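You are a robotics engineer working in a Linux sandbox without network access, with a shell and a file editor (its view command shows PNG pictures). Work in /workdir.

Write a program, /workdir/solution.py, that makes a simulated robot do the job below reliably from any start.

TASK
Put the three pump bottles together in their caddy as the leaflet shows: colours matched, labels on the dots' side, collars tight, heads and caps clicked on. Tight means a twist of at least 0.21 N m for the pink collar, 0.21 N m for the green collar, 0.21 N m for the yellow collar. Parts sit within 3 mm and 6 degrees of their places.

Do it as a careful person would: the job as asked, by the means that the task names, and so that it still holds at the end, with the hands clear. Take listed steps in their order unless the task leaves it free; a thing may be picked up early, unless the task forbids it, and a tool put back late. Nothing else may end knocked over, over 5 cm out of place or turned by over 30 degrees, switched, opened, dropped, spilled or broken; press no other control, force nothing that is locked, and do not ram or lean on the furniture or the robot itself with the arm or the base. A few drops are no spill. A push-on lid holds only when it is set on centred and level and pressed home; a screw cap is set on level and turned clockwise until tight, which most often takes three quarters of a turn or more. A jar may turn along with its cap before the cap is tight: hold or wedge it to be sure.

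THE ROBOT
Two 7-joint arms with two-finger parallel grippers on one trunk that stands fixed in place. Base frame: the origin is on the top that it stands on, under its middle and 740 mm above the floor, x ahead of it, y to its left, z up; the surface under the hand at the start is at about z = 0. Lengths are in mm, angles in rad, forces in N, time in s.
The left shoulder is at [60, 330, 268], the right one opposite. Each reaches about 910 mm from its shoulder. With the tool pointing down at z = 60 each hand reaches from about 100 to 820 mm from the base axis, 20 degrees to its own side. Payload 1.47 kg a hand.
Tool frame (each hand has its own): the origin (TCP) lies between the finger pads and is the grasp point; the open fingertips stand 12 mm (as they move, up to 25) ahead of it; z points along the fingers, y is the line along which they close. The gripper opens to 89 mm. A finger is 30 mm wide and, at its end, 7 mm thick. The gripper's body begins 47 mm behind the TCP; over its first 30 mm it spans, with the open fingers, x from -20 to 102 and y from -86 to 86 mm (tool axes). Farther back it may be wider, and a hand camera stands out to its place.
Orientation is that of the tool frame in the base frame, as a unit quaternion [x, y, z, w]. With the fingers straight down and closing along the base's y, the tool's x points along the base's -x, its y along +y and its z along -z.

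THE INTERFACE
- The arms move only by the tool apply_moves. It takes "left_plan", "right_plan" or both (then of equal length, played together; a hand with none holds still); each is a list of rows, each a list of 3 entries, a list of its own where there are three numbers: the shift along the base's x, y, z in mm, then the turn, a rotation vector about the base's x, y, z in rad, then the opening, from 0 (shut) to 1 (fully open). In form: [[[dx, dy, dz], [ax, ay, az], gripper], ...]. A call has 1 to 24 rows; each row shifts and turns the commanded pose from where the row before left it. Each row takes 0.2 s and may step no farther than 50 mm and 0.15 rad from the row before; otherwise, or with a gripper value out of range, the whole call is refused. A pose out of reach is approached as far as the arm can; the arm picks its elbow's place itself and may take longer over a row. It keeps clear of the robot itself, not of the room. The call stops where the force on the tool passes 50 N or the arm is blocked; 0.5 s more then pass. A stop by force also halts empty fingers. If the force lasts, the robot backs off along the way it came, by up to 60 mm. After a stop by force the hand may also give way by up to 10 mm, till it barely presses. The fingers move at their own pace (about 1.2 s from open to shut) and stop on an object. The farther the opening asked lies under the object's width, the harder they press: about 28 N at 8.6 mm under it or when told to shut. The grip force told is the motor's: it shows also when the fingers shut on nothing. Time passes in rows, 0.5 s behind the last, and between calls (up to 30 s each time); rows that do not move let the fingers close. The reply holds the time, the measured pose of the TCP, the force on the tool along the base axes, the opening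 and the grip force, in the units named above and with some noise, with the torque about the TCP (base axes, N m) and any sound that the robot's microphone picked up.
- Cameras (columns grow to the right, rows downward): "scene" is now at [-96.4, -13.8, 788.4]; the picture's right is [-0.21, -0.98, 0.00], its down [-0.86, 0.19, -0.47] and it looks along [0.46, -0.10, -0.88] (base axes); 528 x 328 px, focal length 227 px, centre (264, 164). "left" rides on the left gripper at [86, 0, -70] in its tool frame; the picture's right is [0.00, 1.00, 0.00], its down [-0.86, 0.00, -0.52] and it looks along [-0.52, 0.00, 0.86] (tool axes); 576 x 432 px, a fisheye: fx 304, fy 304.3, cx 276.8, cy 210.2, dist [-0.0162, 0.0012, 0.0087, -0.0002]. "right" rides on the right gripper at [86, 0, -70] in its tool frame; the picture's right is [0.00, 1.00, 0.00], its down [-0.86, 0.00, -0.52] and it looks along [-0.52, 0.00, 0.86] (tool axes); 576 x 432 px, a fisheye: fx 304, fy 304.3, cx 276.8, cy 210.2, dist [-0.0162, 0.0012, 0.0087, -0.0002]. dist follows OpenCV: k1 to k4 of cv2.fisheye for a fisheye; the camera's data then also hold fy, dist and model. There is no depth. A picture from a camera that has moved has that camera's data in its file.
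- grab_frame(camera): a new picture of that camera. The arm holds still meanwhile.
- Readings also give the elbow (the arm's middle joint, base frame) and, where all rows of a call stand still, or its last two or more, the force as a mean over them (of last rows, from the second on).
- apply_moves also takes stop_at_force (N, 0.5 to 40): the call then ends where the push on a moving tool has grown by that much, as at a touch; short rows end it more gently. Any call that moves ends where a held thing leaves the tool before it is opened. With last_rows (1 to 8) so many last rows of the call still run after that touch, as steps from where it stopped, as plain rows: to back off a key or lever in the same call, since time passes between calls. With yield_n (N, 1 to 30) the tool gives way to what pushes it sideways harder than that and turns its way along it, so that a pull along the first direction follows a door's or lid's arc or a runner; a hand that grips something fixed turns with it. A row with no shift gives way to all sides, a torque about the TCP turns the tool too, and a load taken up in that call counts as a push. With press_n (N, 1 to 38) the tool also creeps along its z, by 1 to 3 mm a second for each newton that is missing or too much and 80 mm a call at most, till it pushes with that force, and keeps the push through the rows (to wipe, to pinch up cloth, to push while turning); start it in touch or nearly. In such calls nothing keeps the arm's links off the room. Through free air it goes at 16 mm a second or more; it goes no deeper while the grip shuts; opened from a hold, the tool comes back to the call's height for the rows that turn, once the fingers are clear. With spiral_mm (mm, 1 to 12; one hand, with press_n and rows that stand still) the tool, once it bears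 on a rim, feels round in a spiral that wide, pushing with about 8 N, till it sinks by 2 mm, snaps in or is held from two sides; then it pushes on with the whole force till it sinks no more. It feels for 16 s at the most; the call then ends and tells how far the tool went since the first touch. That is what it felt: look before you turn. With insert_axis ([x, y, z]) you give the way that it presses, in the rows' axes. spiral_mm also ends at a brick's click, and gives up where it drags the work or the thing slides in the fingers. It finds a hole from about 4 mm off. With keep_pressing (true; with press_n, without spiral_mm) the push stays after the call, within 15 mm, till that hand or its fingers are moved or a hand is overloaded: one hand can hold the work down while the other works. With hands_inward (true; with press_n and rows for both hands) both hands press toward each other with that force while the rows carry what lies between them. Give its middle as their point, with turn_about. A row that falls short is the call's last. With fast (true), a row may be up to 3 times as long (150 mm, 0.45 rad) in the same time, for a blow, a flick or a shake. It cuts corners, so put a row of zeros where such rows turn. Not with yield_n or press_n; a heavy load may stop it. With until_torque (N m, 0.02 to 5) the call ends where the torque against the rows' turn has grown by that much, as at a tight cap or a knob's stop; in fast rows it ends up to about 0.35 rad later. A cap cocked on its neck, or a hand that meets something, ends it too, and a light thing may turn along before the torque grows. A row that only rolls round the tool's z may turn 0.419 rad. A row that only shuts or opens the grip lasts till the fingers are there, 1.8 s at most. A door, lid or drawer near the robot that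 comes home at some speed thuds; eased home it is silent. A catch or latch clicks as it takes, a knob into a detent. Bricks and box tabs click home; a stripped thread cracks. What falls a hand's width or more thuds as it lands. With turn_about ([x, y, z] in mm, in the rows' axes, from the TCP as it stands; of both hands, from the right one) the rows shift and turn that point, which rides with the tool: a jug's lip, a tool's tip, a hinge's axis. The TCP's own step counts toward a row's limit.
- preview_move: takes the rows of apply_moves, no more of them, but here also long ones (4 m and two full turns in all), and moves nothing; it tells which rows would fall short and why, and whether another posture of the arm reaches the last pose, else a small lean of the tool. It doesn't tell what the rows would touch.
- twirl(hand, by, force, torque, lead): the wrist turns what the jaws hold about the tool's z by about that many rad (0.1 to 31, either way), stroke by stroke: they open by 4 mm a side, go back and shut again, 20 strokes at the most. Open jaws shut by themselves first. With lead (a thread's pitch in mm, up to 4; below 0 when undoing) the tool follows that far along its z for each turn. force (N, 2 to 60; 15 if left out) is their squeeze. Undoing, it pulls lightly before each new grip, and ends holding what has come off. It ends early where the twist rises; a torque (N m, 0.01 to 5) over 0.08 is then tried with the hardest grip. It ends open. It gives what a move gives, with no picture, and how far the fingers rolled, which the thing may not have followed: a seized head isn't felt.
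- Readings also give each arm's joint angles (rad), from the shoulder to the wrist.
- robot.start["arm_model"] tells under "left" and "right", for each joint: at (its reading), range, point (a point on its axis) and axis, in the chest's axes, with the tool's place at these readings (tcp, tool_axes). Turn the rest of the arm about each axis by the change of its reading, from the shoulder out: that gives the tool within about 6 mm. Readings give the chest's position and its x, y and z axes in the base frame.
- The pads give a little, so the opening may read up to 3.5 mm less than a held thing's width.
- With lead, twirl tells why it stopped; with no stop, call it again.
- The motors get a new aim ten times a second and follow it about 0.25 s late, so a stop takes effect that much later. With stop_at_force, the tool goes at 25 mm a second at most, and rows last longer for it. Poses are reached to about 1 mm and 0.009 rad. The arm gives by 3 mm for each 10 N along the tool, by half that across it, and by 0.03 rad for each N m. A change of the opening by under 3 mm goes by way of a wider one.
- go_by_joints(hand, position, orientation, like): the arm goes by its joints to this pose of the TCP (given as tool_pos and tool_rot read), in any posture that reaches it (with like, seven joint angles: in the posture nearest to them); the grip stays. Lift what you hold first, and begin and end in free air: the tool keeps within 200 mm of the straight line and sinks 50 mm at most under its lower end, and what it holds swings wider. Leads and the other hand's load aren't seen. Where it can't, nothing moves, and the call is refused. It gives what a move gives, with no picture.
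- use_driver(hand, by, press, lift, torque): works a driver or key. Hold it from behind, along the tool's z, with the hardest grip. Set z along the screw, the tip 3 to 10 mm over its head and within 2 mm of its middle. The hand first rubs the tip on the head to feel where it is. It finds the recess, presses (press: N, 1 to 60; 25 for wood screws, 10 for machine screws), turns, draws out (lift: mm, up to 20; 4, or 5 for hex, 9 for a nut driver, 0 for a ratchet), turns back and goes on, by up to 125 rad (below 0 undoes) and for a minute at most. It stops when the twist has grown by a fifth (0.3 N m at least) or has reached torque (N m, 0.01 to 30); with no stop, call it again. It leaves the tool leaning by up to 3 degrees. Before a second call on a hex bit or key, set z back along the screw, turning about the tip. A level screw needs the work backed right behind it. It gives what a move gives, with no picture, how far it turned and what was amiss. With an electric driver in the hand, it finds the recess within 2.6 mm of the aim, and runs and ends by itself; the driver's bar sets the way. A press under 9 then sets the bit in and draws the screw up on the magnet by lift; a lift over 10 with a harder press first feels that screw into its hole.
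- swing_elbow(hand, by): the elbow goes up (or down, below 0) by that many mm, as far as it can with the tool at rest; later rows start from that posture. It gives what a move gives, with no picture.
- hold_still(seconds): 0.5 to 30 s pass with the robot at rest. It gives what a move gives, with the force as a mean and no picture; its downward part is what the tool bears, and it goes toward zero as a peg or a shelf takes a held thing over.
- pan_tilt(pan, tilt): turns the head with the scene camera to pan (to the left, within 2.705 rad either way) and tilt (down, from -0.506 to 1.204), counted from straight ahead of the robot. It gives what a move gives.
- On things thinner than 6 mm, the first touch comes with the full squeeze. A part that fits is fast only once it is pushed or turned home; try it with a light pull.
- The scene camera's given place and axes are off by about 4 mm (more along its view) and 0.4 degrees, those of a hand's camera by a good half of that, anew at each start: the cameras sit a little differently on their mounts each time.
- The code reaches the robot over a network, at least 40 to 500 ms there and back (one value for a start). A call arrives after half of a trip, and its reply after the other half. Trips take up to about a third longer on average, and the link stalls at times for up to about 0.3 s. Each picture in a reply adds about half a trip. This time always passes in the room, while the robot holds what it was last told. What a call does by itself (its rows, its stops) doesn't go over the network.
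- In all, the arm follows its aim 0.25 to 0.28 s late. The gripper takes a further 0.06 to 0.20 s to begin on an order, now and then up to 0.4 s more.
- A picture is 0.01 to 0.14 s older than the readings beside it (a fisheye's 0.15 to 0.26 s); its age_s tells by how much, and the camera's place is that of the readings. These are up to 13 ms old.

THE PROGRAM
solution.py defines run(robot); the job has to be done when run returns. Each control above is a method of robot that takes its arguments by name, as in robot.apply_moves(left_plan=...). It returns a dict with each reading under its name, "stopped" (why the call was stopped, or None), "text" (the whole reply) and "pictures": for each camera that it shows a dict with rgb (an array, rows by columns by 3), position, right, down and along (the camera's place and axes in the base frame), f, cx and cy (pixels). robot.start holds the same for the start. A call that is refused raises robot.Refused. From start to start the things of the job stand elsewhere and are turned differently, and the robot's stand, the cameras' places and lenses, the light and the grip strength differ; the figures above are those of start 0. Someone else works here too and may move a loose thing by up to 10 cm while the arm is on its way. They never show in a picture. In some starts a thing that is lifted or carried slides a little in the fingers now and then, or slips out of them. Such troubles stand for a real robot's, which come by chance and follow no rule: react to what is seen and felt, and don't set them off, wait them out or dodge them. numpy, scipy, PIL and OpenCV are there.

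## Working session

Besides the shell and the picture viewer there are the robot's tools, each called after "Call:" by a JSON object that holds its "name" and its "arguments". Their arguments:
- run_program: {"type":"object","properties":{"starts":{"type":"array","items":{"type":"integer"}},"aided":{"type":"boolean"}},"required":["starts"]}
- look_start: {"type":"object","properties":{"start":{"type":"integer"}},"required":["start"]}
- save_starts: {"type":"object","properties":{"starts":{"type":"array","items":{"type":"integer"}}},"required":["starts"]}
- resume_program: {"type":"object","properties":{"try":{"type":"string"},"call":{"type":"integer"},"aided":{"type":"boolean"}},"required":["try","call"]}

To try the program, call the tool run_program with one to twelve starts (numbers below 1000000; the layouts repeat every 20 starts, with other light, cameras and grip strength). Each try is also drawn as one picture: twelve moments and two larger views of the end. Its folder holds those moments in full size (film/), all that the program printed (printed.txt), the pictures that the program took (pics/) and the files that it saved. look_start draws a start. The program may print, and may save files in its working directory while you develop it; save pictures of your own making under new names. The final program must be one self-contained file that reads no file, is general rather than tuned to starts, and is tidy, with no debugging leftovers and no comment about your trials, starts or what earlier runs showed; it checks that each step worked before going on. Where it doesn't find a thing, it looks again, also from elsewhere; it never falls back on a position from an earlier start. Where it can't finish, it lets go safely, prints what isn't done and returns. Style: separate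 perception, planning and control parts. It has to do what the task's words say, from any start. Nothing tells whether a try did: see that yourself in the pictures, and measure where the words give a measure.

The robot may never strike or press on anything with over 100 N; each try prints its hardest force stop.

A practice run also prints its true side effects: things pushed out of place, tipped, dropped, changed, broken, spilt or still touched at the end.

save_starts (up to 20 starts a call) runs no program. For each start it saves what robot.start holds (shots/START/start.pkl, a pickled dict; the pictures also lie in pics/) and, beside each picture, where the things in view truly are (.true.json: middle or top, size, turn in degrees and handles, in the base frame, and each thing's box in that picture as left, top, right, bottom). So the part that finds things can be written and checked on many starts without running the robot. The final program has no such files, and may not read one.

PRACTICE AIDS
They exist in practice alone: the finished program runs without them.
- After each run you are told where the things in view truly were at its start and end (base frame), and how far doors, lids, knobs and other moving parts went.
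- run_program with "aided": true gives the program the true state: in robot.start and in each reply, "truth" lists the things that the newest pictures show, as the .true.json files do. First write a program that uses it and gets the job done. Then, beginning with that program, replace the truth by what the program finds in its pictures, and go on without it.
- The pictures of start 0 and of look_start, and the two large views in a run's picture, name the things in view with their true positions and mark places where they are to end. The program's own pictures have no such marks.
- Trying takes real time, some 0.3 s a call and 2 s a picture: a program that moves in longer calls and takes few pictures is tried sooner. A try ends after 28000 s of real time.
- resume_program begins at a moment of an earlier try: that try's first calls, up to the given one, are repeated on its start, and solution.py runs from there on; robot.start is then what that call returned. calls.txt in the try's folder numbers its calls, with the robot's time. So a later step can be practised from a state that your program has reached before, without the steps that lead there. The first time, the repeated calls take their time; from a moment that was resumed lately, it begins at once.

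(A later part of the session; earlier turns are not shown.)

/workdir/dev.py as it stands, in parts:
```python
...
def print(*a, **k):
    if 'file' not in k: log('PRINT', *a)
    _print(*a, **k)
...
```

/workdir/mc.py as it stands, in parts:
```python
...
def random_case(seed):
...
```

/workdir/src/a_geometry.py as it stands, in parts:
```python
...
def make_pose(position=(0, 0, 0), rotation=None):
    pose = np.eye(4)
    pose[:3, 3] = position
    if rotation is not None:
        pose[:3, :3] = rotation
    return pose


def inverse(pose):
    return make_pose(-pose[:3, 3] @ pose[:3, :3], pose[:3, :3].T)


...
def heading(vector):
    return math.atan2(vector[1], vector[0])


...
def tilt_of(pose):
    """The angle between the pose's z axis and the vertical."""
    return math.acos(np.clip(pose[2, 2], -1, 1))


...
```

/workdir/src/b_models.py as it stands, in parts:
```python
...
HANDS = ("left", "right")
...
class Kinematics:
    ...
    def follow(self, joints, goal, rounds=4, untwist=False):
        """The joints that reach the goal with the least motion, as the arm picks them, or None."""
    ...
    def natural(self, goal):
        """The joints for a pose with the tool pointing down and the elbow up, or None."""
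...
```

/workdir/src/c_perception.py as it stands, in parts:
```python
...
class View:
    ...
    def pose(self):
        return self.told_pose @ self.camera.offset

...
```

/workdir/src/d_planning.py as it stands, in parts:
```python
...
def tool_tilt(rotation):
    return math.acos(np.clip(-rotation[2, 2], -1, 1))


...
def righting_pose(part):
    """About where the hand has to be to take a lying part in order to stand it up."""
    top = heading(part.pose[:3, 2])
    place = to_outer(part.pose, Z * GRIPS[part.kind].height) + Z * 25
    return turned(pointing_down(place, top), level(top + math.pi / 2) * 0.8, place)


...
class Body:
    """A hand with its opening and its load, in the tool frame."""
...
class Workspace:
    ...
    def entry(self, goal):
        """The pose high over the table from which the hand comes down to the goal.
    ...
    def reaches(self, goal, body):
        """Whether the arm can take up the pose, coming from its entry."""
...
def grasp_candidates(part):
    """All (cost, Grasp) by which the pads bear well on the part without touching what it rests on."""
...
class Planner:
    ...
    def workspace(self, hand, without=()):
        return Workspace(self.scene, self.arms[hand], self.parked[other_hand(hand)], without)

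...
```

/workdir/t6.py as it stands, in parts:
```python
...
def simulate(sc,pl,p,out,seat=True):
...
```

```bash
cd /workdir; awk '{split($2,a,"#"); if (a[2]>=1240 && a[2]<=1460) print}' runs/019_start116/log.txt | cut -c1-170 | head -80
```

```text
1951s #1242 update green cap q0.78 lead0.47 since0 err[-1.6 -0.6 -0.1] tilt 0+0 
1951s #1242 grasp green cap left tilt0>seat open53 
1960s #1243 SETBACK the arm fell short
1961s #1244 SETBACK the arm fell short
1962s #1245 SETBACK the arm fell short
1963s #1246 SETBACK the arm fell short
1975s #1254 update green cap q0.79 lead0.53 since0 err[-1.5 -0.6 -0.2] tilt 0+0 
1975s #1254 grasp green cap right tilt0>seat open53 
1986s #1255 SETBACK the arm fell short
1987s #1256 SETBACK the arm fell short
1988s #1257 SETBACK the arm fell short
1989s #1258 SETBACK the arm fell short
1990s #1259 SETBACK the arm fell short
2002s #1267 update green cap q0.79 lead0.44 since0 err[-1.5 -0.5 -0.2] tilt 0+0 
2002s #1267 grasp green cap left tilt0>seat open53 
2020s #1275 SETBACK it lies otherwise than it seemed
2024s #1281 update green cap q0.81 lead0.07 since0 err[-1.1 -0.2 -2.1] tilt 0+0 
2024s #1281 grasp green cap right tilt0>seat open53 
2047s #1293 pick w38.3 err[ 0.1 -0.6 -2.3] tilt 0+1 
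2053s #1297 fit_hold v282 d[-1.6 -0.1 -0.3] [-0.2  0.7  0.1] err[-0.4 -1.5 -1.2] tilt 0+1 
2055s #1300 fit_hold v283 d[-0.1  0.1  0.1] [0.3 0.  0.1] err[-0.5 -1.4 -1.5] tilt 0+1 
2055s #1300   follow caddy q0.58 d[-0.1  0. ] err[-0.7 -0.3 -1. ] tilt 0+0 yaw+0
2055s #1300   follow green bottle q0.81 d[0.3 0.8] err[-0.7 -0.6  0.1] tilt 0+0 yaw-0
2068s #1309   feel 6.0 free h-0.7 off [0.6 0. ] 
2070s #1310   feel 15.0 free h-1.0 off [0.8 0.1] 
2071s #1311   feel 15.0 free h-1.6 off [0.5 0.2] snap
2076s #1315   follow caddy q0.65 d[0.2 0. ] err[-0.6 -0.3 -0.9] tilt 0+0 yaw+0
2076s #1315   follow green bottle q0.52 d[-0.4 -1. ] err[-1.5 -3.1  2.4] tilt 0+0 yaw+2
2076s #1315 seat_offset green cap [-3.6  0.8 -0. ] err[-0.8 -1.5  0.2] tilt 0+0 
2079s #1318   follow caddy q0.45 d[ 1.8 -0.8] err[ 1.2 -1.4 -0.5] tilt 0+0 yaw-0
2079s #1318   follow green bottle q0.12 d[0. 0.] err[ 0.  -4.8  3.8] tilt 0+0 yaw+1
2079s #1318 seat_offset green cap [-7.9  3.2 -0. ] err[ 0.8 -2.9  2.7] tilt 0+0 
2083s #1321   follow caddy q0.38 d[-1.5  0.3] err[-0.6 -1.9  0.7] tilt 0+0 yaw-2
2083s #1321   follow green bottle q0.20 d[0. 0.] err[-2.3 -7.4  8.1] tilt 0+0 yaw+0
2083s #1321 seat_offset green cap [-24.4   3.2  -0.2] err[-1.2 -4.4 10.7] tilt 0+0 
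2083s #1321 PRINT The green cap is fast, but does not look right.
2083s #1321 install green cap seated=True err[-1.2 -4.4 10.7] tilt 0+0
2099s #1332 update yellow cap q0.70 lead0.76 since0 err[-0.5 -0.5 -0.5] tilt 0+0 
2099s #1332 grasp yellow cap left tilt0>seat open53 
2117s #1342 pick w39.4 err[-0.8  0.2 -2.1] tilt 0+0 
2124s #1346 fit_hold v290 d[-1.1  0.5 -0.2] [0.1 0.7 0. ] err[-1.3 -1.  -1.9] tilt 0+1 
2126s #1349 fit_hold v291 d[-0.1  0.2 -0. ] [ 0.3  0.5 -0. ] err[-1.2 -1.1 -1.5] tilt 0+1 
2126s #1349   follow caddy q0.30 d[0. 0.] err[-0.6 -1.9  0.7] tilt 0+0 yaw-2
2126s #1349 SETBACK the caddy is no longer where it was
2134s #1353 fit_hold v292 d[-3.3 -0.  -0.5] [ 0.7  5.1 -0.2] err[-2.6 -3.3 -2.9] tilt 1+4 
2138s #1356   feel 3.0 touch h-86.4 off [0.5 0.4] 
2208s #1412 find_set err[-0.5 -0.4 -0.3] tilt 0+0 yaw-0 
2221s #1421 update yellow cap q0.68 lead0.44 since293 err[-0.6 -0.3 -0.1] tilt 0+0 
2221s #1421 grasp yellow cap right tilt0>seat open53 
2245s #1433 pick w38.2 err[-0.3  0.  -0.1] tilt 0+0 
2245s #1433 SETBACK there is no clear way to carry it
2247s #1436 fit_hold v312 d[-0.6 -0.2  0.6] [-0.8 -0.4 -0.1] err[-0.8 -0.2 -0.7] tilt 0+1 
2252s #1439   feel 3.0 touch h-86.8 off [ 0.5 -0.5] 
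2269s #1452 update yellow cap q0.69 lead0.40 since313 err[-0.4 -0.7 -0.1] tilt 0+0 
2269s #1452 grasp yellow cap left tilt0>seat open53 
2281s #1460 pick w38.6 err[-0.9  0.3 -2.2] tilt 0+1 
```

```bash
cd /workdir; grep FAIL mc0.txt | awk '{print $4,$5}' | sort | uniq -c; awk '{print $4,$5}' mc0.txt | sort | uniq -c; grep FAIL mc0.txt | cut -c1-125 | sed 's/  */ /g' | sort -k4,5
```

```text
     11 bottle lie
      1 cap down
      2 cap lie
      5 collar down
      4 collar lie
      1 collar up
     14 head down
     12 head lie
      3 head up
     32 pump lie
     34 bottle lie
     26 bottle up
     28 cap down
     45 cap lie
     20 cap up
     24 collar down
     39 collar lie
     12 collar up
     19 head down
     55 head lie
     19 head up
     79 pump lie
102 106 FAIL bottle lie [ 378. -243. 31.] gap 37 yellow pump r330 2s 1 ['green bottle: NONE 2s at [ 378. -243. 31.] tilt 
132 113 FAIL bottle lie [ 266. -105. 23.] gap 1 caddy r305 2s 1 ['pink bottle: NONE 2s at [ 266. -105. 23.] tilt 90']
167 112 FAIL bottle lie [281. -0. 23.] gap 8 yellow cap r397 5s 4 ['yellow bottle r r397 tilt8>8 gap2.2 op53 3.2s look 150 
171 113 FAIL bottle lie [ 333. -351. 31.] gap 14 yellow pump r274 2s 1 ['yellow bottle: NONE 2s at [ 333. -351. 31.] tilt
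172 104 FAIL bottle lie [236. 32. 23.] gap 34 caddy r346 3s 4 ['yellow bottle l r346 tilt0>0 gap25.0 op60 2.1s look 150 0.0
184 105 FAIL bottle lie [ 236. -341. 31.] gap 10 green collar r176 2s 4 ['pink bottle r r176 tilt15>15 gap12.2 op60 0.6s lo
188 105 FAIL bottle lie [134. 93. 23.] gap 43 yellow cap r248 2s 4 ['yellow bottle l r248 tilt0>0 gap13.5 op60 0.7s look 15
32 117 FAIL bottle lie [ 55. -93. 23.] gap 20 post r237 3s 1 ['yellow bottle: NONE 3s at [ 55. -93. 23.] tilt 90']
374 112 FAIL bottle lie [200. 503. 23.] gap 94 pink cap r223 5s 4 ['pink bottle l r223 tilt8>8 gap25.0 op60 2.5s look 150 0.
388 106 FAIL bottle lie [ 81. -208. 23.] gap 27 post r123 1s 1 ['pink bottle: NONE 1s at [ 81. -208. 23.] tilt 90']
395 106 FAIL bottle lie [ 164. -177. 23.] gap 66 yellow head r185 2s 4 ['yellow bottle r r185 tilt15>15 gap25.0 op60 0.5s l
363 101 FAIL cap down [461. -86. 32.] gap 7 caddy r469 26s 1 ['pink cap: NONE 26s at [461. -86. 32.] tilt 180']
153 111 FAIL cap lie [ 357. -261. 20.] gap 3 caddy r304 18s 1 ['green cap: NONE 18s at [ 357. -261. 20.] tilt 90']
159 117 FAIL cap lie [ 172. -342. 20.] gap 27 caddy r113 3s 1 ['green cap: NONE 3s at [ 172. -342. 20.] tilt 90']
1 106 FAIL collar down [472. -62. 9.] gap 13 caddy r492 11s 1 ['yellow collar: NONE 11s at [472. -62. 9.] tilt 180']
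304 112 FAIL collar down [325. 31. 9.] gap 5 caddy r399 13s 1 ['yellow collar: NONE 13s at [325. 31. 9.] tilt 180']
310 101 FAIL collar down [464. -92. 9.] gap 15 caddy r469 9s 1 ['pink collar: NONE 9s at [464. -92. 9.] tilt 180']
397 117 FAIL collar down [ 390. -320. 17.] gap 58 rack r330 2s 1 ['yellow collar: NONE 2s at [ 390. -320. 17.] tilt 180']
87 110 FAIL collar down [126. -59. 9.] gap 37 caddy r279 10s 1 ['pink collar: NONE 10s at [126. -59. 9.] tilt 180']
154 104 FAIL collar lie [ 167. -331. 16.] gap 25 yellow collar r107 3s 1 ['green collar: NONE 3s at [ 167. -331. 16.] til
221 105 FAIL collar lie [ 358. -269. 24.] gap 5 rack r304 8s 1 ['green collar: NONE 8s at [ 358. -269. 24.] tilt 90']
325 100 FAIL collar lie [152. 272. 15.] gap 21 pink cap r108 6s 1 ['green collar: NONE 6s at [152. 272. 15.] tilt 90']
334 110 FAIL collar lie [ 136. -287. 15.] gap 5 caddy r87 13s 1 ['pink collar: NONE 12s at [ 136. -287. 15.] tilt 90']
190 104 FAIL collar up [118. 269. 9.] gap 5 pink cap r84 5s 1 ['pink collar: NONE 4s at [118. 269. 9.] tilt 0']
105 103 FAIL head down [ 434. -122. 7.] gap 21 caddy r428 1s 1 ['yellow head: NONE 0s at [ 434. -122. 7.] tilt 180']
124 117 FAIL head down [188. -34. 7.] gap 60 caddy r322 1s 1 ['yellow head: NONE 0s at [188. -34. 7.] tilt 180']
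141 105 FAIL head down [189. -10. 7.] gap 40 caddy r345 0s 1 ['yellow head: NONE 0s at [189. -10. 7.] tilt 180']
170 113 FAIL head down [225. 52. 7.] gap 42 caddy r323 1s 1 ['green head: NONE 1s at [225. 52. 7.] tilt 180']
198 105 FAIL head down [ 135. -310. 7.] gap 1 caddy r78 1s 1 ['yellow head: NONE 1s at [ 135. -310. 7.] tilt 180']
256 106 FAIL head down [280. 161. 7.] gap 24 pink cap r278 0s 1 ['yellow head: NONE 0s at [280. 161. 7.] tilt 180']
257 112 FAIL head down [316. -67. 7.] gap 27 caddy r367 1s 1 ['green head: NONE 1s at [316. -67. 7.] tilt 180']
293 101 FAIL head down [ 221. -290. 7.] gap 90 yellow head r166 0s 1 ['green head: NONE 0s at [ 221. -290. 7.] tilt 180
315 110 FAIL head down [177. 397. 7.] gap 62 pink cap r135 0s 1 ['pink head: NONE 0s at [177. 397. 7.] tilt 180']
365 101 FAIL head down [ 411. -326. 15.] gap 37 yellow head r351 0s 1 ['green head: NONE 0s at [ 411. -326. 15.] tilt 180
390 110 FAIL head down [ 259. -112. 7.] gap 5 caddy r295 1s 1 ['pink head: NONE 1s at [ 259. -112. 7.] tilt 180']
50 112 FAIL head down [326. -8. 7.] gap 8 caddy r418 0s 1 ['yellow head: NONE 0s at [326. -8. 7.] tilt 180']
7 119 FAIL head down [ 378. -261. 7.] gap 51 caddy r325 0s 1 ['yellow head: NONE 0s at [ 378. -261. 7.] tilt 180']
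84 111 FAIL head down [ 105. -203. 7.] gap 15 caddy r134 1s 1 ['pink head: NONE 1s at [ 105. -203. 7.] tilt 180']
107 101 FAIL head lie [461. -66. 8.] gap 19 caddy r480 9s 1 ['yellow head: NONE 9s at [461. -66. 8.] tilt 90']
140 110 FAIL head lie [ 419. -456. 16.] gap 66 rack r381 2s 1 ['yellow head: NONE 2s at [ 419. -456. 16.] tilt 90']
145 107 FAIL head lie [ 546. -372. 8.] gap 78 rack r488 5s 4 ['pink head r r488 tilt0>0 gap9.9 op38 0.5s look 150 0.0s', '
148 101 FAIL head lie [420. 122. 8.] gap 1 caddy r416 7s 1 ['green head: NONE 7s at [420. 122. 8.] tilt 90']
210 103 FAIL head lie [ 378. -364. 16.] gap 2 rack r320 1s 1 ['green head: NONE 1s at [ 378. -364. 16.] tilt 90']
219 102 FAIL head lie [199. 143. 8.] gap 6 green cap r233 4s 1 ['yellow head: NONE 4s at [199. 143. 8.] tilt 90']
248 107 FAIL head lie [ 75. 243. 8.] gap 14 yellow cap r88 1s 1 ['yellow head: NONE 1s at [ 75. 243. 8.] tilt 90']
27 100 FAIL head lie [ 164. -328. 8.] gap 29 green head r104 1s 1 ['pink head: NONE 1s at [ 164. -328. 8.] tilt 90']
294 101 FAIL head lie [276. -29. 8.] gap 3 pink cap r370 10s 1 ['pink head: NONE 10s at [276. -29. 8.] tilt 90']
369 112 FAIL head lie [332. 6. 8.] gap 4 caddy r423 10s 1 ['yellow head: NONE 10s at [332. 6. 8.] tilt 90']
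37 102 FAIL head lie [380. 109. 8.] gap 11 caddy r389 6s 1 ['green head: NONE 6s at [380. 109. 8.] tilt 90']
399 119 FAIL head lie [ 372. -213. 8.] gap 2 caddy r334 13s 1 ['pink head: NONE 13s at [ 372. -213. 8.] tilt 90']
166 117 FAIL head up [ 418. -344. 15.] gap 81 leaflet r358 7s 1 ['pink head: NONE 7s at [ 418. -344. 15.] tilt 0']
354 111 FAIL head up [151. 352. 7.] gap 21 green cap r94 4s 1 ['pink head: NONE 4s at [151. 352. 7.] tilt 0']
92 106 FAIL head up [494. -25. 7.] gap 19 leaflet r530 37s 1 ['yellow head: NONE 37s at [494. -25. 7.] tilt 0']
12 110 FAIL pump lie [ 59. -218. 11.] gap 30 caddy r112 0s 1 ['yellow pump: NONE 0s at [ 59. -218. 11.] tilt 85']
152 111 FAIL pump lie [ 76. -110. 12.] gap 51 caddy r221 1s 1 ['green pump: NONE 1s at [ 76. -110. 12.] tilt 85']
155 101 FAIL pump lie [ 236. -101. 12.] gap 12 pink cap r289 4s 1 ['yellow pump: NONE 4s at [ 236. -101. 12.] tilt 85']
168 105 FAIL pump lie [ 61. -154. 11.] gap 34 caddy r176 1s 1 ['pink pump: NONE 1s at [ 61. -154. 11.] tilt 85']
187 110 FAIL pump lie [ 314. -368. 20.] gap 28 yellow pump r256 1s 1 ['green pump: NONE 1s at [ 314. -368. 20.] tilt 85']
2 113 FAIL pump lie [40. 39. 11.] gap 5 post r292 1s 1 ['pink pump: NONE 1s at [40. 39. 11.] tilt 85']
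20 117 FAIL pump lie [ 252. -180. 11.] gap 9 caddy r243 1s 1 ['pink pump: NONE 1s at [ 252. -180. 11.] tilt 85']
202 102 FAIL pump lie [395. -39. 11.] gap 9 leaflet r443 1s 1 ['green pump: NONE 1s at [395. -39. 11.] tilt 85']
24 105 FAIL pump lie [322. -41. 12.] gap 15 leaflet r390 1s 1 ['yellow pump: NONE 1s at [322. -41. 12.] tilt 85']
246 111 FAIL pump lie [ 240. -283. 11.] gap 17 caddy r186 1s 1 ['green pump: NONE 1s at [ 240. -283. 11.] tilt 85']
250 105 FAIL pump lie [285. -45. 11.] gap 32 leaflet r363 2s 1 ['yellow pump: NONE 2s at [285. -45. 11.] tilt 85']
258 107 FAIL pump lie [ 353. -188. 12.] gap 7 caddy r325 4s 1 ['yellow pump: NONE 4s at [ 353. -188. 12.] tilt 85']
264 101 FAIL pump lie [ 249. -514. 12.] gap 127 green collar r263 3s 1 ['green pump: NONE 3s at [ 249. -514. 12.] tilt 85
265 112 FAIL pump lie [306. -1. 11.] gap 31 caddy r410 2s 1 ['yellow pump: NONE 2s at [306. -1. 11.] tilt 85']
270 110 FAIL pump lie [125. 44. 11.] gap 64 green cap r293 2s 1 ['yellow pump: NONE 2s at [125. 44. 11.] tilt 85']
30 101 FAIL pump lie [ 113. -111. 12.] gap 64 pink cap r225 1s 1 ['yellow pump: NONE 1s at [ 113. -111. 12.] tilt 85']
323 113 FAIL pump lie [82. 52. 11.] gap 22 green cap r279 1s 1 ['yellow pump: NONE 1s at [82. 52. 11.] tilt 85']
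339 100 FAIL pump lie [194. -18. 12.] gap 17 caddy r340 1s 1 ['green pump: NONE 1s at [194. -18. 12.] tilt 85']
346 107 FAIL pump lie [305. 13. 11.] gap 3 caddy r401 1s 1 ['yellow pump: NONE 1s at [305. 13. 11.] tilt 85']
348 103 FAIL pump lie [ 422. -275. 11.] gap 27 leaflet r366 1s 1 ['green pump: NONE 1s at [ 422. -275. 11.] tilt 85']
355 106 FAIL pump lie [420. 130. 12.] gap 11 caddy r411 1s 1 ['pink pump: NONE 1s at [420. 130. 12.] tilt 85']
357 110 FAIL pump lie [ 119. -124. 11.] gap 28 caddy r214 1s 1 ['pink pump: NONE 1s at [ 119. -124. 11.] tilt 85']
361 112 FAIL pump lie [ 161. -313. 12.] gap 19 pink collar r103 0s 1 ['yellow pump: NONE 0s at [ 161. -313. 12.] tilt 85'
367 112 FAIL pump lie [616. 299. 12.] gap 72 leaflet r557 1s 1 ['pink pump: NONE 1s at [616. 299. 12.] tilt 85']
386 104 FAIL pump lie [ 339. -136. 12.] gap 15 caddy r340 3s 1 ['yellow pump: NONE 3s at [ 339. -136. 12.] tilt 85']
393 111 FAIL pump lie [ 474. -570. 12.] gap 33 rack r478 0s 1 ['pink pump: NONE 0s at [ 474. -570. 12.] tilt 85']
54 104 FAIL pump lie [271. 356. 20.] gap 7 pink cap r213 2s 1 ['pink pump: NONE 2s at [271. 356. 20.] tilt 85']
60 102 FAIL pump lie [ 76. 540. 12.] gap 127 pink cap r210 0s 1 ['green pump: NONE 0s at [ 76. 540. 12.] tilt 85']
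61 105 FAIL pump lie [375. 137. 20.] gap 28 leaflet r369 1s 1 ['yellow pump: NONE 1s at [375. 137. 20.] tilt 85']
75 111 FAIL pump lie [ 149. -340. 11.] gap 15 caddy r89 0s 1 ['pink pump: NONE 0s at [ 149. -340. 11.] tilt 85']
83 112 FAIL pump lie [ 356. -287. 20.] gap 17 yellow pump r299 3s 1 ['green pump: NONE 3s at [ 356. -287. 20.] tilt 85']
91 112 FAIL pump lie [468. 150. 11.] gap 28 leaflet r445 1s 1 ['green pump: NONE 1s at [468. 150. 11.] tilt 85']
```

```bash
cd /workdir; ls runs | tr '\n' ' '; echo; for f in runs/*/log.txt; do grep -H -A4 "slipped" $f | cut -c1-170; done | head -60; cat slides.py
```

```text
002_start1 003_start1 004_start15 005_start1 005_start15 006_start15 007_start15 008_start15 009_start15 010_start100 010_start101 010_start103 010_start104 010_start105 010_start106 010_start110 010_start111 010_start112 010_start113 010_start117 010_start119 012_start100 013_start100 013_start101 013_start102 013_start103 013_start104 013_start105 013_start106 013_start107 014_start100 015_start100 016_start100 017_start106 018_start110 019_start108 019_start109 019_start110 019_start111 019_start113 019_start114 019_start116 019_start118 
runs/012_start100/log.txt:402s #234 PRINT yellow bottle: it slipped out of the fingers
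runs/012_start100/log.txt-0s #243 update yellow bottle q0.83 lead0.22 since53 err[ 0.7 -0.2 -0.1] tilt 78-1 
runs/012_start100/log.txt-0s #252 update yellow bottle q0.79 lead0.15 since53 err[ 1.1 -0.8  0. ] tilt 78-0 
runs/012_start100/log.txt-0s #260 update yellow bottle q0.80 lead0.30 since53 err[ 0.8 -0.9 -0.1] tilt 78-0 
runs/012_start100/log.txt-0s #268 update yellow bottle q0.83 lead0.75 since53 err[ 0.8 -0.9 -0.2] tilt 78-0 
runs/013_start100/log.txt:1584s #799 PRINT yellow cap: it slipped out of the fingers
runs/013_start100/log.txt-1586s #800 TRUTH MOVE pink travel cap [162.0, 291.0, 20.0] -23.0 90 -> [202.0, 274.0, 20.0] 157.0 90
runs/013_start100/log.txt-1586s #800 TRUTH MOVE yellow travel cap [467.0, 168.0, 27.0] -32.0 89 -> [494.0, 156.0, 24.0] -36.0 81
runs/013_start100/log.txt-1598s #807 update yellow cap q0.73 lead0.82 since160 err[-1.3 -0.2  3.3] tilt 81+8 
runs/013_start100/log.txt-1605s #813 update yellow cap q0.76 lead0.94 since160 err[ 1.9  0.6 -1.4] tilt 81+0 
runs/019_start116/log.txt:1214s #652 SETBACK it slipped out of the fingers
runs/019_start116/log.txt-1217s #653 TRUTH MOVE pink pump head [574.0, -418.0, 102.0] -75.0 9 -> [572.0, -418.0, 382.0] -75.0 7
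runs/019_start116/log.txt-1221s #654 TRUTH MOVE pink pump head [572.0, -418.0, 382.0] -75.0 7 -> [509.0, -448.0, 383.0] 113.0 7
runs/019_start116/log.txt-1222s #655 TRUTH MOVE pink pump head [509.0, -448.0, 383.0] 113.0 7 -> [583.0, -474.0, 68.0] 151.0 55
runs/019_start116/log.txt-1222s #655 HEARD thud
import re,sys,glob,numpy as np
for d in sorted(glob.glob(sys.argv[1]+'*')):
    prev=None
    names={int(m[1]):m[2] for m in re.finditer(r'#(\d+) grasp (\w+ \w+)',open(d+'/log.txt').read())}
    for l in open(d+'/calls.log'):
        m=re.search(r'held \[(.*?)\] (\d+)',l)
        if not m: prev=None; continue
        p=np.array(m[1].split(),float); n=int(l.split()[0]); t=int(m[2]); w=float(l.split(' w ')[1].split()[0]); tt=float(re.search(r' t(\d\.\d\d)',l)[1])
        if prev is None: first=n
        if prev is not None and 'stop_at' not in l and 'twirl' not in l and w<prev[2]+5 and (np.linalg.norm(p-prev[0])>2.2 or abs(t-prev[1])>2 and tt<.02):
            print(d[-3:],n,f'+{n-first}',names[max(k for k in names if k<n)],prev[0],prev[1],'->',p,t,'w',w,re.search(r'\d+x\[.*?\]',l)[0])
        prev=(p,t,w)
```

```bash
cd /workdir; for k in bottle pump; do echo $k; grep -h "follow .* $k q" runs/019_start1{08,10,11,13,14,18}/log.txt runs/013*/log.txt | awk '{print $6}' | sort | uniq -c | awk '{printf "%s:%s ", $2, $1}'; echo; done; grep -h "seat_offset" runs/019_start1{08,10,11,13,14,18}/log.txt | awk '{$1="";$2="";$3=""; print}' | sort -k2,2 -s | cut -c1-90 | awk '{printf "%s |", $0; if (NR%2==0) print ""}'
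```

```text
bottle
q0.07:1 q0.11:1 q0.23:1 q0.24:1 q0.27:1 q0.28:1 q0.42:1 q0.43:1 q0.45:2 q0.47:1 q0.48:1 q0.49:2 q0.50:2 q0.51:1 q0.52:3 q0.53:2 q0.54:1 q0.55:3 q0.56:2 q0.57:4 q0.58:2 q0.59:1 q0.60:3 q0.61:3 q0.62:5 q0.64:4 q0.65:7 q0.66:4 q0.67:4 q0.68:8 q0.69:3 q0.70:8 q0.71:9 q0.72:11 q0.73:10 q0.74:8 q0.75:10 q0.76:9 q0.77:13 q0.78:7 q0.79:14 q0.80:4 q0.81:7 q0.82:10 q0.83:12 q0.84:6 q0.85:4 q0.86:3 q0.88:1 q0.89:1 
pump
q0.00:25 q0.48:1 q0.49:1 q0.50:1 q0.51:1 q0.52:1 q0.53:1 q0.55:1 q0.59:1 q0.61:1 q0.63:1 q0.64:2 q0.65:1 q0.66:1 q0.67:1 q0.68:3 q0.69:4 q0.70:2 q0.71:1 
   pink bottle [ 0.8 0.8 -0.8] err[-1.6 0.2 -0.1] tilt 0+0 yaw+0 |   green bottle [ 0.5 0.3 -0.3] err[-1.2 -0. -0.2] tilt 0+0 yaw+0 |
   yellow bottle [ 0.9 0.5 -1. ] err[-0.1 1.4 -0.2] tilt 0+0 yaw+0 |   pink bottle [ 0.6 0.1 -0.8] err[ 0.5 -1.3 -0.2] tilt 0+0 yaw-0 |
   green bottle [0.9 0.3 0. ] err[ 1.7 0.6 -0.4] tilt 0+0 yaw-0 |   yellow bottle [ 1.3 0.5 -0.3] err[ 0.4 1. -0.4] tilt 0+0 yaw-0 |
   pink bottle [ 1.7 1.5 -0.2] err[-0.8 -0.3 -0.6] tilt 0+0 yaw-0 |   green bottle [ 0.7 0.8 -0.2] err[-0.1 -0.8 -0.6] tilt 0+0 yaw-0 |
   yellow bottle [0.9 1.4 0.1] err[-0.4 0.1 -0.6] tilt 0+0 yaw-1 |   pink bottle [1.1 0.5 0.1] err[-0.6 0.4 -0.6] tilt 0+0 yaw+1 |
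   green bottle [ 1.3 0.5 -0.1] err[-1.3 0.8 -0.5] tilt 0+0 yaw-0 |   yellow bottle [0.5 1. 0.3] err[-0.1 0.2 -0.6] tilt 0+0 yaw+90 |
   yellow bottle [ 0.7 1.5 -0.4] err[-0.6 1.4 -0.7] tilt 0+0 yaw+1 |   pink bottle [1.1 0.5 0.2] err[ 1.5 1.7 -0.4] tilt 0+0 yaw+0 |
   green bottle [ 1.1 0.4 -1.1] err[-0.8 1.5 -0.2] tilt 0+0 yaw+0 |   pink bottle [ 1.3 0.4 -0.3] err[ 1.7 -0.5 -0.4] tilt 0+0 yaw-0 |
   green bottle [ 1.3 0.8 -0.3] err[ 0.9 -0.4 -0.4] tilt 0+0 yaw+1 |   yellow bottle [ 1.1 0.5 -0.5] err[-0.7 0.4 -0.5] tilt 0+0 yaw-0 |
   pink cap [-3.2 2.5 -0. ] err[-2.1 0.2 -1. ] tilt 0+0 |   green cap [ 2.3 0.8 -0. ] err[-2.7 3.1 -0.4] tilt 0+0 |
   yellow cap [ 0.1 2.8 -0.1] err[ 0. -0.5 -0.4] tilt 0+0 |   pink cap [-2.8 3. -0. ] err[ 0.1 -1. -0.2] tilt 0+1 |
   green cap [-0.6 2.8 0.1] err[ 1.4 -1.4 -0.7] tilt 0+4 |   yellow cap [2.8 2. 0. ] err[ 1.8 0.6 -3.2] tilt 0+12 |
   pink cap [-0.5 1. 0.1] err[ 0. -0. -0.6] tilt 0+0 |   green cap [-1. 0.6 -0.2] err[-0.7 -0.9 -0.5] tilt 0+0 |
   yellow cap [-3.7 0.3 -0.1] err[ 0.4 -1. 1.7] tilt 0+0 |   yellow cap [-10.5 3.2 -0.2] err[ 1.9 -0.9 7.2] tilt 0+0 |
   yellow cap [-43.3 10.2 -0. ] err[ 7.9 2.2 25.7] tilt 0+0 |   pink cap [-0.5 1.1 0. ] err[ 0.1 -0.9 -0.3] tilt 0+0 |
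   green cap [-0.6 1.7 -0. ] err[-1.1 0.2 -0.6] tilt 0+0 |   yellow cap [-0.7 1.8 -0. ] err[-0.5 0.2 -0.9] tilt 0+0 |
   pink cap [-0.2 2.4 0.1] err[ 2. 0.7 -0.6] tilt 0+0 |   green cap [-0. 3.2 0.1] err[ 0. -0.3 -0.6] tilt 0+0 |
   pink cap [ 0.1 2. -0. ] err[ 1. -0.3 -0.6] tilt 0+2 |   green cap [-0.4 2.6 0.1] err[ 1.2 -1.3 -0.1] tilt 0+0 |
   yellow cap [-1.3 1. 0.2] err[ 0.7 -1.2 -0.7] tilt 0+0 |   pink collar [0.7 0.7 0. ] err[-1.4 -0.4 -0.5] tilt 0+0 |
   green collar [ 0.2 1.2 -0. ] err[-1.2 -0.4 -0.4] tilt 0+0 |   yellow collar None err[-1.5 0.5 -0.6] tilt 0+0 |
   yellow collar [ 0.5 0.3 -0. ] err[-0.5 -0.4 -0.7] tilt 0+0 |   pink collar [ 0.4 2.3 -0. ] err[ 1. -0.2 -0.4] tilt 0+0 |
   green collar [-0.5 1.3 -0. ] err[-0.8 -0.7 -0.5] tilt 0+0 |   yellow collar [0.4 0.2 0. ] err[ 0.8 -0.5 -0.7] tilt 0+0 |
   pink collar [0.6 1. 0.1] err[-1. -0.4 -0.7] tilt 0+0 |   green collar [-0.1 0.6 -0. ] err[-0.7 -0.1 -0.7] tilt 0+0 |
   yellow collar [ 0.5 0.9 -0. ] err[-1. -0.7 -0.9] tilt 0+0 |   pink collar [ 0.5 1.5 -0.1] err[-0.9 0.5 -0.2] tilt 0+0 |
   green collar [-0.3 0.2 -0. ] err[-1.4 1.2 -0.4] tilt 0+0 |   yellow collar None err[-1. 0.4 -0.7] tilt 0+0 |
   yellow collar None err[-1.1 0. -0.7] tilt 0+0 |   yellow collar [ 0.9 0.2 -0. ] err[-0.5 0.1 -0.7] tilt 0+0 |
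   pink collar [1.1 0.7 0.1] err[ 1. 0.2 -0.5] tilt 0+0 |   green collar [0.8 1.5 0. ] err[ 0. 1.1 -0.4] tilt 0+0 |
   pink collar [ 0.7 1.4 -0. ] err[ 0.3 -0.6 -0.7] tilt 0+0 |   green collar [ 0.6 0.6 -0. ] err[ 0.6 -0.2 -0.5] tilt 0+0 |
   yellow collar [ 0.4 1. -0. ] err[ 0.8 0.3 -0.4] tilt 0+0 |   pink head [-0. 1.1 0.9] err[-0.9 0.4 -0.6] tilt 1-1 yaw+0 |
   green head [0.5 2.3 0.3] err[-1. 0.7 -0.6] tilt 1-1 yaw+0 |   yellow head [ 0. 2.3 -2.1] err[-0.5 0.1 -0.4] tilt 0+0 yaw+0 |
   pink head [-1.2 1. -1.4] err[ 0.9 0.1 -0.2] tilt 2-2 yaw+1 |   green head [ 1.5 1.4 -0.8] err[ 1.3 -0.1 -0.4] tilt 2-1 yaw+1 |
   yellow head [0.6 1.5 0.3] err[ 0.4 -1.1 -0.8] tilt 2-1 yaw+1 |   pink head [1.2 0.9 0.1] err[-0.3 -0.8 -0.5] tilt 1-1 yaw-0 |
   green head [0.1 1.2 0.3] err[-0.7 0.8 -1.8] tilt 1-1 yaw+1 |   yellow head [ 1. 1.1 -6.7] err[-1.3 -0.3 -1. ] tilt 1-1 yaw+7 |
   yellow head [ 1.5 1.7 -0.2] err[-0. -0.8 -1. ] tilt 1-1 yaw+1 |   pink head [0.6 1. 0.3] err[-0.3 0.9 -0.3] tilt 1-1 yaw-0 |
   green head [1.3 1. 0.2] err[-0.2 0.4 -1.4] tilt 1-1 yaw-0 |   yellow head [0.2 1.8 0. ] err[-0.3 0.1 -0.7] tilt 1-1 yaw-0 |
   pink head [0.5 1.1 0.5] err[ 0.4 1. -1.5] tilt 2-2 yaw+0 |   green head [ 0.3 1.5 -4.5] err[-0.7 0.7 -1.5] tilt 0+0 yaw+5 |
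   green head [0.4 2. 0.4] err[-0.6 2.2 -1.5] tilt 0+0 yaw+0 |   pink head [ 0.6 1.1 -0.2] err[ 1.7 -0.3 -0.6] tilt 1-0 yaw-0 |
   green head [-1.7 2. -1.2] err[ 2.3 -0.8 -0.4] tilt 2-1 yaw+2 |   yellow head [ 0.4 1. -0.6] err[ 0.7 -0. -0.3] tilt 0+1 yaw+1 |
   pink pump [ 1.2 1.4 -0. ] err[-1.1 0.2 -0.9] tilt 0+0 |   green pump [-0.6 1. -0. ] err[ 1.2 0. -0.8] tilt 0+0 |
   yellow pump [ 2. 0.6 -0. ] err[-0.9 -0.5 -0.8] tilt 0+0 |   pink pump [1.7 1.2 0. ] err[ 0.7 -1.2 -1. ] tilt 0+0 |
   green pump [-0.8 1. 0. ] err[ 0.7 1.1 -0.9] tilt 0+0 |   yellow pump [0.7 1.1 0. ] err[ 0.5 -0.2 -1.1] tilt 0+0 |
   pink pump [-0.2 1.2 -0.1] err[-0.3 -1.5 -1.2] tilt 0+0 |   green pump [-0.6 0.5 0. ] err[ 0.4 -1.3 -1.2] tilt 0+0 |
   yellow pump [-0.6 1. 0. ] err[-0.2 -1.1 -1.3] tilt 0+0 |   pink pump [1.3 1. 0. ] err[ 0.4 0.3 -1. ] tilt 0+0 |
   green pump [-1.8 0.2 0. ] err[-1.3 -1.9 -0.8] tilt 0+0 |   yellow pump [-0.5 0.6 -0. ] err[ 1.1 -0.1 -1.1] tilt 0+0 |
   pink pump [ 0.5 1.1 -0. ] err[ 1.2 -0.1 -1.1] tilt 0+0 |   green pump None err[-0.3 1.2 -0.8] tilt 0+0 |
   green pump [ 0.8 0.7 -0. ] err[ 1. 0.7 -0.8] tilt 0+0 |   pink pump [-1.6 1.8 0. ] err[ 0.9 -1.4 -1.1] tilt 0+0 |
   green pump [-1.8 0.6 -0. ] err[ 1.7 -2.2 -1. ] tilt 0+0 |   yellow pump [-0.1 0.7 0. ] err[ 1.5 0.2 -0.8] tilt 0+0 |
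```

```bash
cd /workdir; cat > u2.py <<'E'
from mc import *
for seed in (172,188,374,395,145):
    s,sc,pl,p,mode,gap=random_case(seed); out=[]; simulate(sc,pl,p,out); print(seed,p.name,p.middle,'top heading',np.degrees(heading(p.pose[:3,2])).round())
    R=righting_pose(p); b=Body(60)
    for h in HANDS:
        sp=pl.workspace(h,[p]); e=sp.entry(R); q=KIN[h].natural(e); q2=None if q is None else KIN[h].follow(q,R,12)
        print('  ',h,'gap',round(sp.gap(R,b),1),'reaches',sp.reaches(R,b),'q',q2, 'out heading',np.degrees(heading(p.middle-KIN[h].base)).round())
    n=collections.Counter() if 0 else {}
    for cost,g in sorted(grasp_candidates(p),key=lambda c:c[0]):
        if g.attitude is None or tilt_of(make_pose(rotation=g.attitude@g.hold[:3,:3]))<.7:
            T=p.pose@inverse(g.hold); k=(round(np.degrees(tool_tilt(T))),round(np.degrees(tool_tilt(g.attitude))) if g.attitude is not None else 's',round(np.degrees(heading(T[:3,1]))))
            if k not in n: n[k]=[(h[0],round(pl.workspace(h,[p]).gap(T,b)),pl.workspace(h,[p]).reaches(T,b)) for h in HANDS]; print('    ',round(cost,1),k,n[k])
print(KIN['left'].limits)
E
python3 u2.py
```

```text
172 yellow bottle [194.  110.   22.9] top heading 90.0
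   left gap 12.1 reaches False q [-0.15 -1.89 -0.51  3.72  0.32  1.35 -1.62] out heading -59.0
   right gap -35.6 reaches False q [ 1.35  0.95  0.04  1.2  -0.17  1.78  2.98] out heading 73.0
     11.1 (45, 45, 0) [('l', -9, False), ('r', -31, False)]
     11.1 (45, 45, 180) [('l', 11, False), ('r', -31, False)]
     11.1 (38, 52, 0) [('l', 18, False), ('r', -37, False)]
     11.1 (38, 52, 180) [('l', 18, False), ('r', -37, False)]
     11.2 (52, 38, 0) [('l', -58, False), ('r', -58, False)]
     11.2 (52, 38, 180) [('l', 10, False), ('r', -21, False)]
     11.4 (30, 60, 0) [('l', 25, False), ('r', -30, False)]
     11.4 (30, 60, 180) [('l', 25, False), ('r', -30, False)]
     11.4 (60, 30, 0) [('l', -104, False), ('r', -104, False)]
     11.4 (60, 30, 180) [('l', 10, False), ('r', 1, False)]
188 yellow bottle [254.  162.   30.9] top heading 180.0
   left gap 25.0 reaches False q None out heading -41.0
   right gap -12.8 reaches False q [ 1.35  0.48  0.17  2.06 -1.18  0.98  2.38] out heading 69.0
     11.1 (45, 45, -90) [('l', 17, False), ('r', -12, False)]
     11.1 (45, 45, 90) [('l', 15, np.True_), ('r', -12, False)]
     11.1 (38, 52, -90) [('l', 20, False), ('r', -12, False)]
     11.1 (38, 52, 90) [('l', 20, np.True_), ('r', -12, False)]
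     11.2 (52, 38, -90) [('l', 16, False), ('r', -6, False)]
     11.2 (52, 38, 90) [('l', -34, False), ('r', -34, False)]
     11.4 (30, 60, -90) [('l', 25, False), ('r', -6, False)]
     11.4 (30, 60, 90) [('l', 25, False), ('r', -6, False)]
     11.4 (60, 30, -90) [('l', 15, False), ('r', 7, False)]
     11.4 (60, 30, 90) [('l', -80, np.True_), ('r', -80, False)]
374 pink bottle [310.  350.   30.9] top heading -120.0
   left gap 15.1 reaches False q None out heading 5.0
   right gap 15.1 reaches True q [ 1.59  0.84 -0.47  1.84 -0.36 -0.27  0.74] out heading 70.0
     11.1 (45, 45, 150) [('l', -6, False), ('r', -6, np.True_)]
     11.1 (45, 45, -30) [('l', 9, False), ('r', 9, np.True_)]
     11.1 (38, 52, 150) [('l', 13, False), ('r', 13, False)]
     11.1 (38, 52, -30) [('l', 13, False), ('r', 13, False)]
     11.2 (52, 38, 150) [('l', -34, False), ('r', -34, np.True_)]
     11.2 (52, 38, -30) [('l', 6, False), ('r', 6, np.True_)]
     11.4 (30, 60, 150) [('l', 17, False), ('r', 17, np.True_)]
     11.4 (30, 60, -30) [('l', 17, False), ('r', 17, np.True_)]
     11.4 (60, 30, 150) [('l', -80, False), ('r', -80, False)]
     11.4 (60, 30, -30) [('l', 4, False), ('r', 4, np.True_)]
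395 yellow bottle [154.  -90.   22.9] top heading -150.0
   left gap -20.0 reaches False q [ 1.5   0.56  0.22  1.93 -0.73  1.34  2.67] out heading -77.0
   right gap 18.9 reaches False q [ 0.42 -1.04  1.47  2.94 -2.1  -0.29  3.54] out heading 69.0
     11.1 (45, 45, -60) [('l', -15, False), ('r', 21, False)]
     11.1 (45, 45, 120) [('l', -15, False), ('r', -9, False)]
     11.1 (38, 52, -60) [('l', -18, False), ('r', 19, False)]
     11.1 (38, 52, 120) [('l', -18, False), ('r', 19, np.True_)]
     11.2 (52, 38, -60) [('l', -7, False), ('r', 19, False)]
     11.2 (52, 38, 120) [('l', -58, False), ('r', -58, False)]
     11.4 (30, 60, -60) [('l', -11, False), ('r', 19, False)]
     11.4 (30, 60, 120) [('l', -11, False), ('r', 19, False)]
     11.4 (60, 30, -60) [('l', 8, False), ('r', 18, False)]
     11.4 (60, 30, 120) [('l', -104, False), ('r', -104, False)]
145 pink head [ 310.   -262.     16.29] top heading 167.0
   left gap -31.3 reaches False q [ 1.56  0.73 -0.28  1.75 -1.09  0.61  2.06] out heading -67.0
   right gap 10.1 reaches False q [ 1.22 -1.88  0.49  3.76 -0.34  1.11  1.46] out heading 15.0
     13.6 (7, 60, 77) [('l', 16, np.True_), ('r', 16, False)]
     13.6 (7, 60, -103) [('l', 16, np.True_), ('r', 16, False)]
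     13.8 (52, 15, 77) [('l', -41, False), ('r', -41, False)]
     13.8 (52, 15, -103) [('l', -26, False), ('r', 0, False)]
     13.9 (15, 52, 77) [('l', 13, np.True_), ('r', 16, False)]
     13.9 (15, 52, -103) [('l', 13, np.True_), ('r', 16, False)]
     14.7 (60, 7, 77) [('l', -87, False), ('r', -87, False)]
     14.7 (60, 7, -103) [('l', -7, False), ('r', -2, False)]
     14.8 (45, 22, 77) [('l', -37, False), ('r', 5, False)]
     14.8 (45, 22, -103) [('l', -37, False), ('r', 7, False)]
     14.9 (30, 37, 77) [('l', -27, False), ('r', 14, False)]
     14.9 (30, 37, -103) [('l', -27, False), ('r', 14, False)]
     15.1 (60, 19, 77) [('l', -84, False), ('r', -84, False)]
     15.1 (60, 19, -103) [('l', -8, False), ('r', -2, False)]
[[-3.05  3.05]
 [-2.02  2.06]
 [-3.05  3.05]
 [-0.05  3.26]
 [-3.05  3.05]
 [-1.66  3.11]
 [-3.05  3.05]]
```

```bash
cd /workdir; awk '{split($2,a,"#"); if (a[2]>=805 && a[2]<=960) print}' runs/019_start110/log.txt | cut -c1-170 | head -70; awk '{split($2,a,"#"); if (a[2]>=205 && a[2]<=240) print}' runs/019_start113/log.txt | cut -c1-170;  awk '{split($2,a,"#"); if (a[2]>=325 && a[2]<=420) print}' runs/019_start113/log.txt | cut -c1-170
```

```text
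1553s #810   follow caddy q0.56 d[-0.3  0.2] err[-0.3 -0.4 -0.4] tilt 0+1 yaw+0
1553s #810   follow green bottle q0.68 d[0.2 0.2] err[ 0.6 -0.1  0. ] tilt 0+1 yaw+2
1553s #810   follow green pump q0.00 d[0. 0.] err[ 1.6 -0.2  0.5] tilt 0+1
1553s #810 seat_offset green head [ 1.5  1.4 -0.8] err[ 1.3 -0.1 -0.4] tilt 2-1 yaw+1 
1553s #810 install green head seated=True err[ 1.3 -0.1 -0.4] tilt 2-1 yaw+1
1563s #819 update yellow head q0.63 lead0.96 since137 err[ 1.  -0.5  0.1] tilt 90-0 
1563s #819 grasp yellow head right tilt23>23 open44 
1572s #823 still_there yellow head False err[ 1.  -0.5  0.1] tilt 90-0 
1572s #823 SETBACK it is no longer where it was
1580s #829 update yellow head q0.67 lead0.00 since164 err[ 3.2 -5.2  2.4] tilt 90-57 
1588s #835 update yellow head q0.72 lead0.77 since164 err[ 0.7 -0.4 -0. ] tilt 90-0 
1588s #835 grasp yellow head right tilt38>38 open44 
1597s #839 still_there yellow head False err[ 0.7 -0.4 -0. ] tilt 90-0 
1597s #839 SETBACK it is no longer where it was
1605s #845 update yellow head q0.62 lead0.72 since169 err[ 0.4 -0.1 -0.6] tilt 90+0 
1605s #845 grasp yellow head right tilt22>22 open43 
1614s #849 still_there yellow head False err[ 0.4 -0.1 -0.6] tilt 90+0 
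1614s #849 SETBACK it is no longer where it was
1622s #855 update yellow head q0.60 lead0.08 since172 err[ 0.3  0.  -0.4] tilt 90+0 
1628s #861 update yellow head q0.73 lead0.68 since172 err[ 0.8 -0.2  0.4] tilt 90+0 
1628s #861 grasp yellow head right tilt37>38 open44 
1638s #865 still_there yellow head False err[ 0.8 -0.2  0.4] tilt 90+0 
1638s #865 SETBACK it is no longer where it was
1645s #871 update yellow head q0.63 lead0.60 since177 err[ 0.5 -0.1 -0. ] tilt 90-0 
1645s #871 grasp yellow head right tilt23>23 open44 
1658s #878 SETBACK the fingers met something on the way to it
1664s #884 update yellow head q0.60 lead0.88 since177 err[ 0.9 -0.2  0. ] tilt 90+0 
1664s #884 grasp yellow head right tilt37>38 open44 
1679s #891 SETBACK the fingers met something on the way to it
1685s #897 update yellow head q0.60 lead0.89 since177 err[ 1.  -0.3  0.1] tilt 90-0 
1685s #897 grasp yellow head right tilt23>23 open44 
1695s #901 still_there yellow head False err[ 1.  -0.3  0.1] tilt 90-0 
1695s #901 SETBACK it is no longer where it was
1704s #907 update yellow head q0.60 lead0.70 since186 err[ 0.9 -0.  -0.8] tilt 90+0 
1704s #907 grasp yellow head right tilt37>38 open42 
1714s #911 still_there yellow head False err[ 0.9 -0.  -0.8] tilt 90+0 
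1714s #911 SETBACK it is no longer where it was
1714s #911 install yellow head seated=False LOST true [192.0, -345.0, 8.0]
1723s #917 update yellow head q0.61 lead0.60 since189 err[ 0.8 -0.  -0.8] tilt 90+0 
1723s #917 grasp yellow head right tilt22>23 open42 
1738s #926 pick w23.2 err[1.2 2.9 0.3] tilt 90+0 
1746s #930 fit_hold v192 d[ 1.5  2.3 -2.2] [-0.   0.5  0.4] err[ 1.7 -2.4  1.1] tilt 89+1 
1762s #943 update yellow head q0.79 lead0.83 since193 err[0.5 0.1 0.4] tilt 90-0 
1762s #943 grasp yellow head right tilt7>60 open43 
1783s #953 TRUTH MOVE yellow pump head [336.0, -216.0, 8.0] -171.0 90 -> [333.0, -217.0, 8.0] -170.0 90
1784s #954 pick w22.7 err[4.2 1.  0.1] tilt 90+0 
1792s #958 fit_hold v196 d[-2.1 -2.4  1. ] [ 0.5 -0.4 -0.1] err[ 1.   0.3 -1.8] tilt 23+0 
354s #209 update yellow bottle q0.73 lead0.75 since41 err[-0.7  0.7  0.2] tilt 0+0 yaw+90 
354s #209 grasp yellow bottle left tilt0>seat open60 
372s #217 pick w46.1 err[-0.1  0.6  0.2] tilt 0+0 yaw+90 
381s #221 fit_hold v50 d[-0.9  0.1  0.2] [-0.1  0.2  0.5] err[-0.4  1.1  0.6] tilt 0+1 yaw+89 
381s #221   follow caddy q0.61 d[0.1 0.8] err[-0.2  1.6 -0.5] tilt 0+0 yaw-1
391s #227   feel 6.0 touch h0.5 off [0.3 0.2] 
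403s #236   follow caddy q0.82 d[ 0.4 -0.8] err[ 0.3  0.8 -0.5] tilt 0+0 yaw-0
403s #236 seat_offset yellow bottle [0.5 1.  0.3] err[-0.1  0.2 -0.6] tilt 0+0 yaw+90 
403s #236 label_score -0.94 
403s #236 SETBACK its label faces the wrong way
552s #326 pick w12.8 err[-0.5  0.2 -0.2] tilt 0+0 
567s #332 fit_hold v69 d[-9.2  0.2  8. ] [-0.2  6.   0.1] err[ 2.9  4.1 -8.1] tilt 0+6 
570s #335 fit_hold v70 d[ 0.1 -0.2 -0.1] [-0.1  0.7 -0. ] err[ 2.6  3.6 -7.4] tilt 0+7 
570s #335   follow caddy q0.35 d[0. 0.] err[-0.5  0.4 -0.5] tilt 0+0 yaw-0
570s #335 SETBACK the caddy is no longer where it was
584s #340 fit_hold v71 d[ 0.2 -0.1 -0.2] [ 0.1  0.3 -0. ] err[ 2.2  4.2 -6.6] tilt 6-5 
590s #342   feel 4.0 touch h25.3 off [-0.3  0.3] 
666s #400 find_set err[-0.2  0.5 -0.3] tilt 0+0 yaw-0 
672s #406 still_there green pump False err[-1.2  1.5 24.8] tilt 0+0 
672s #406 update green pump q0.77 lead1.40 since88 err[-0.5  0.9 -0.5] tilt 0+0 
672s #406 still_there pink head False err[-1.4  1.  -0.5] tilt 0+0 yaw+9 
672s #406 grasp green pump right tilt0>seat open27 
694s #417 pick w12.8 err[-0.7  1.1 -0.1] tilt 0+0 
```

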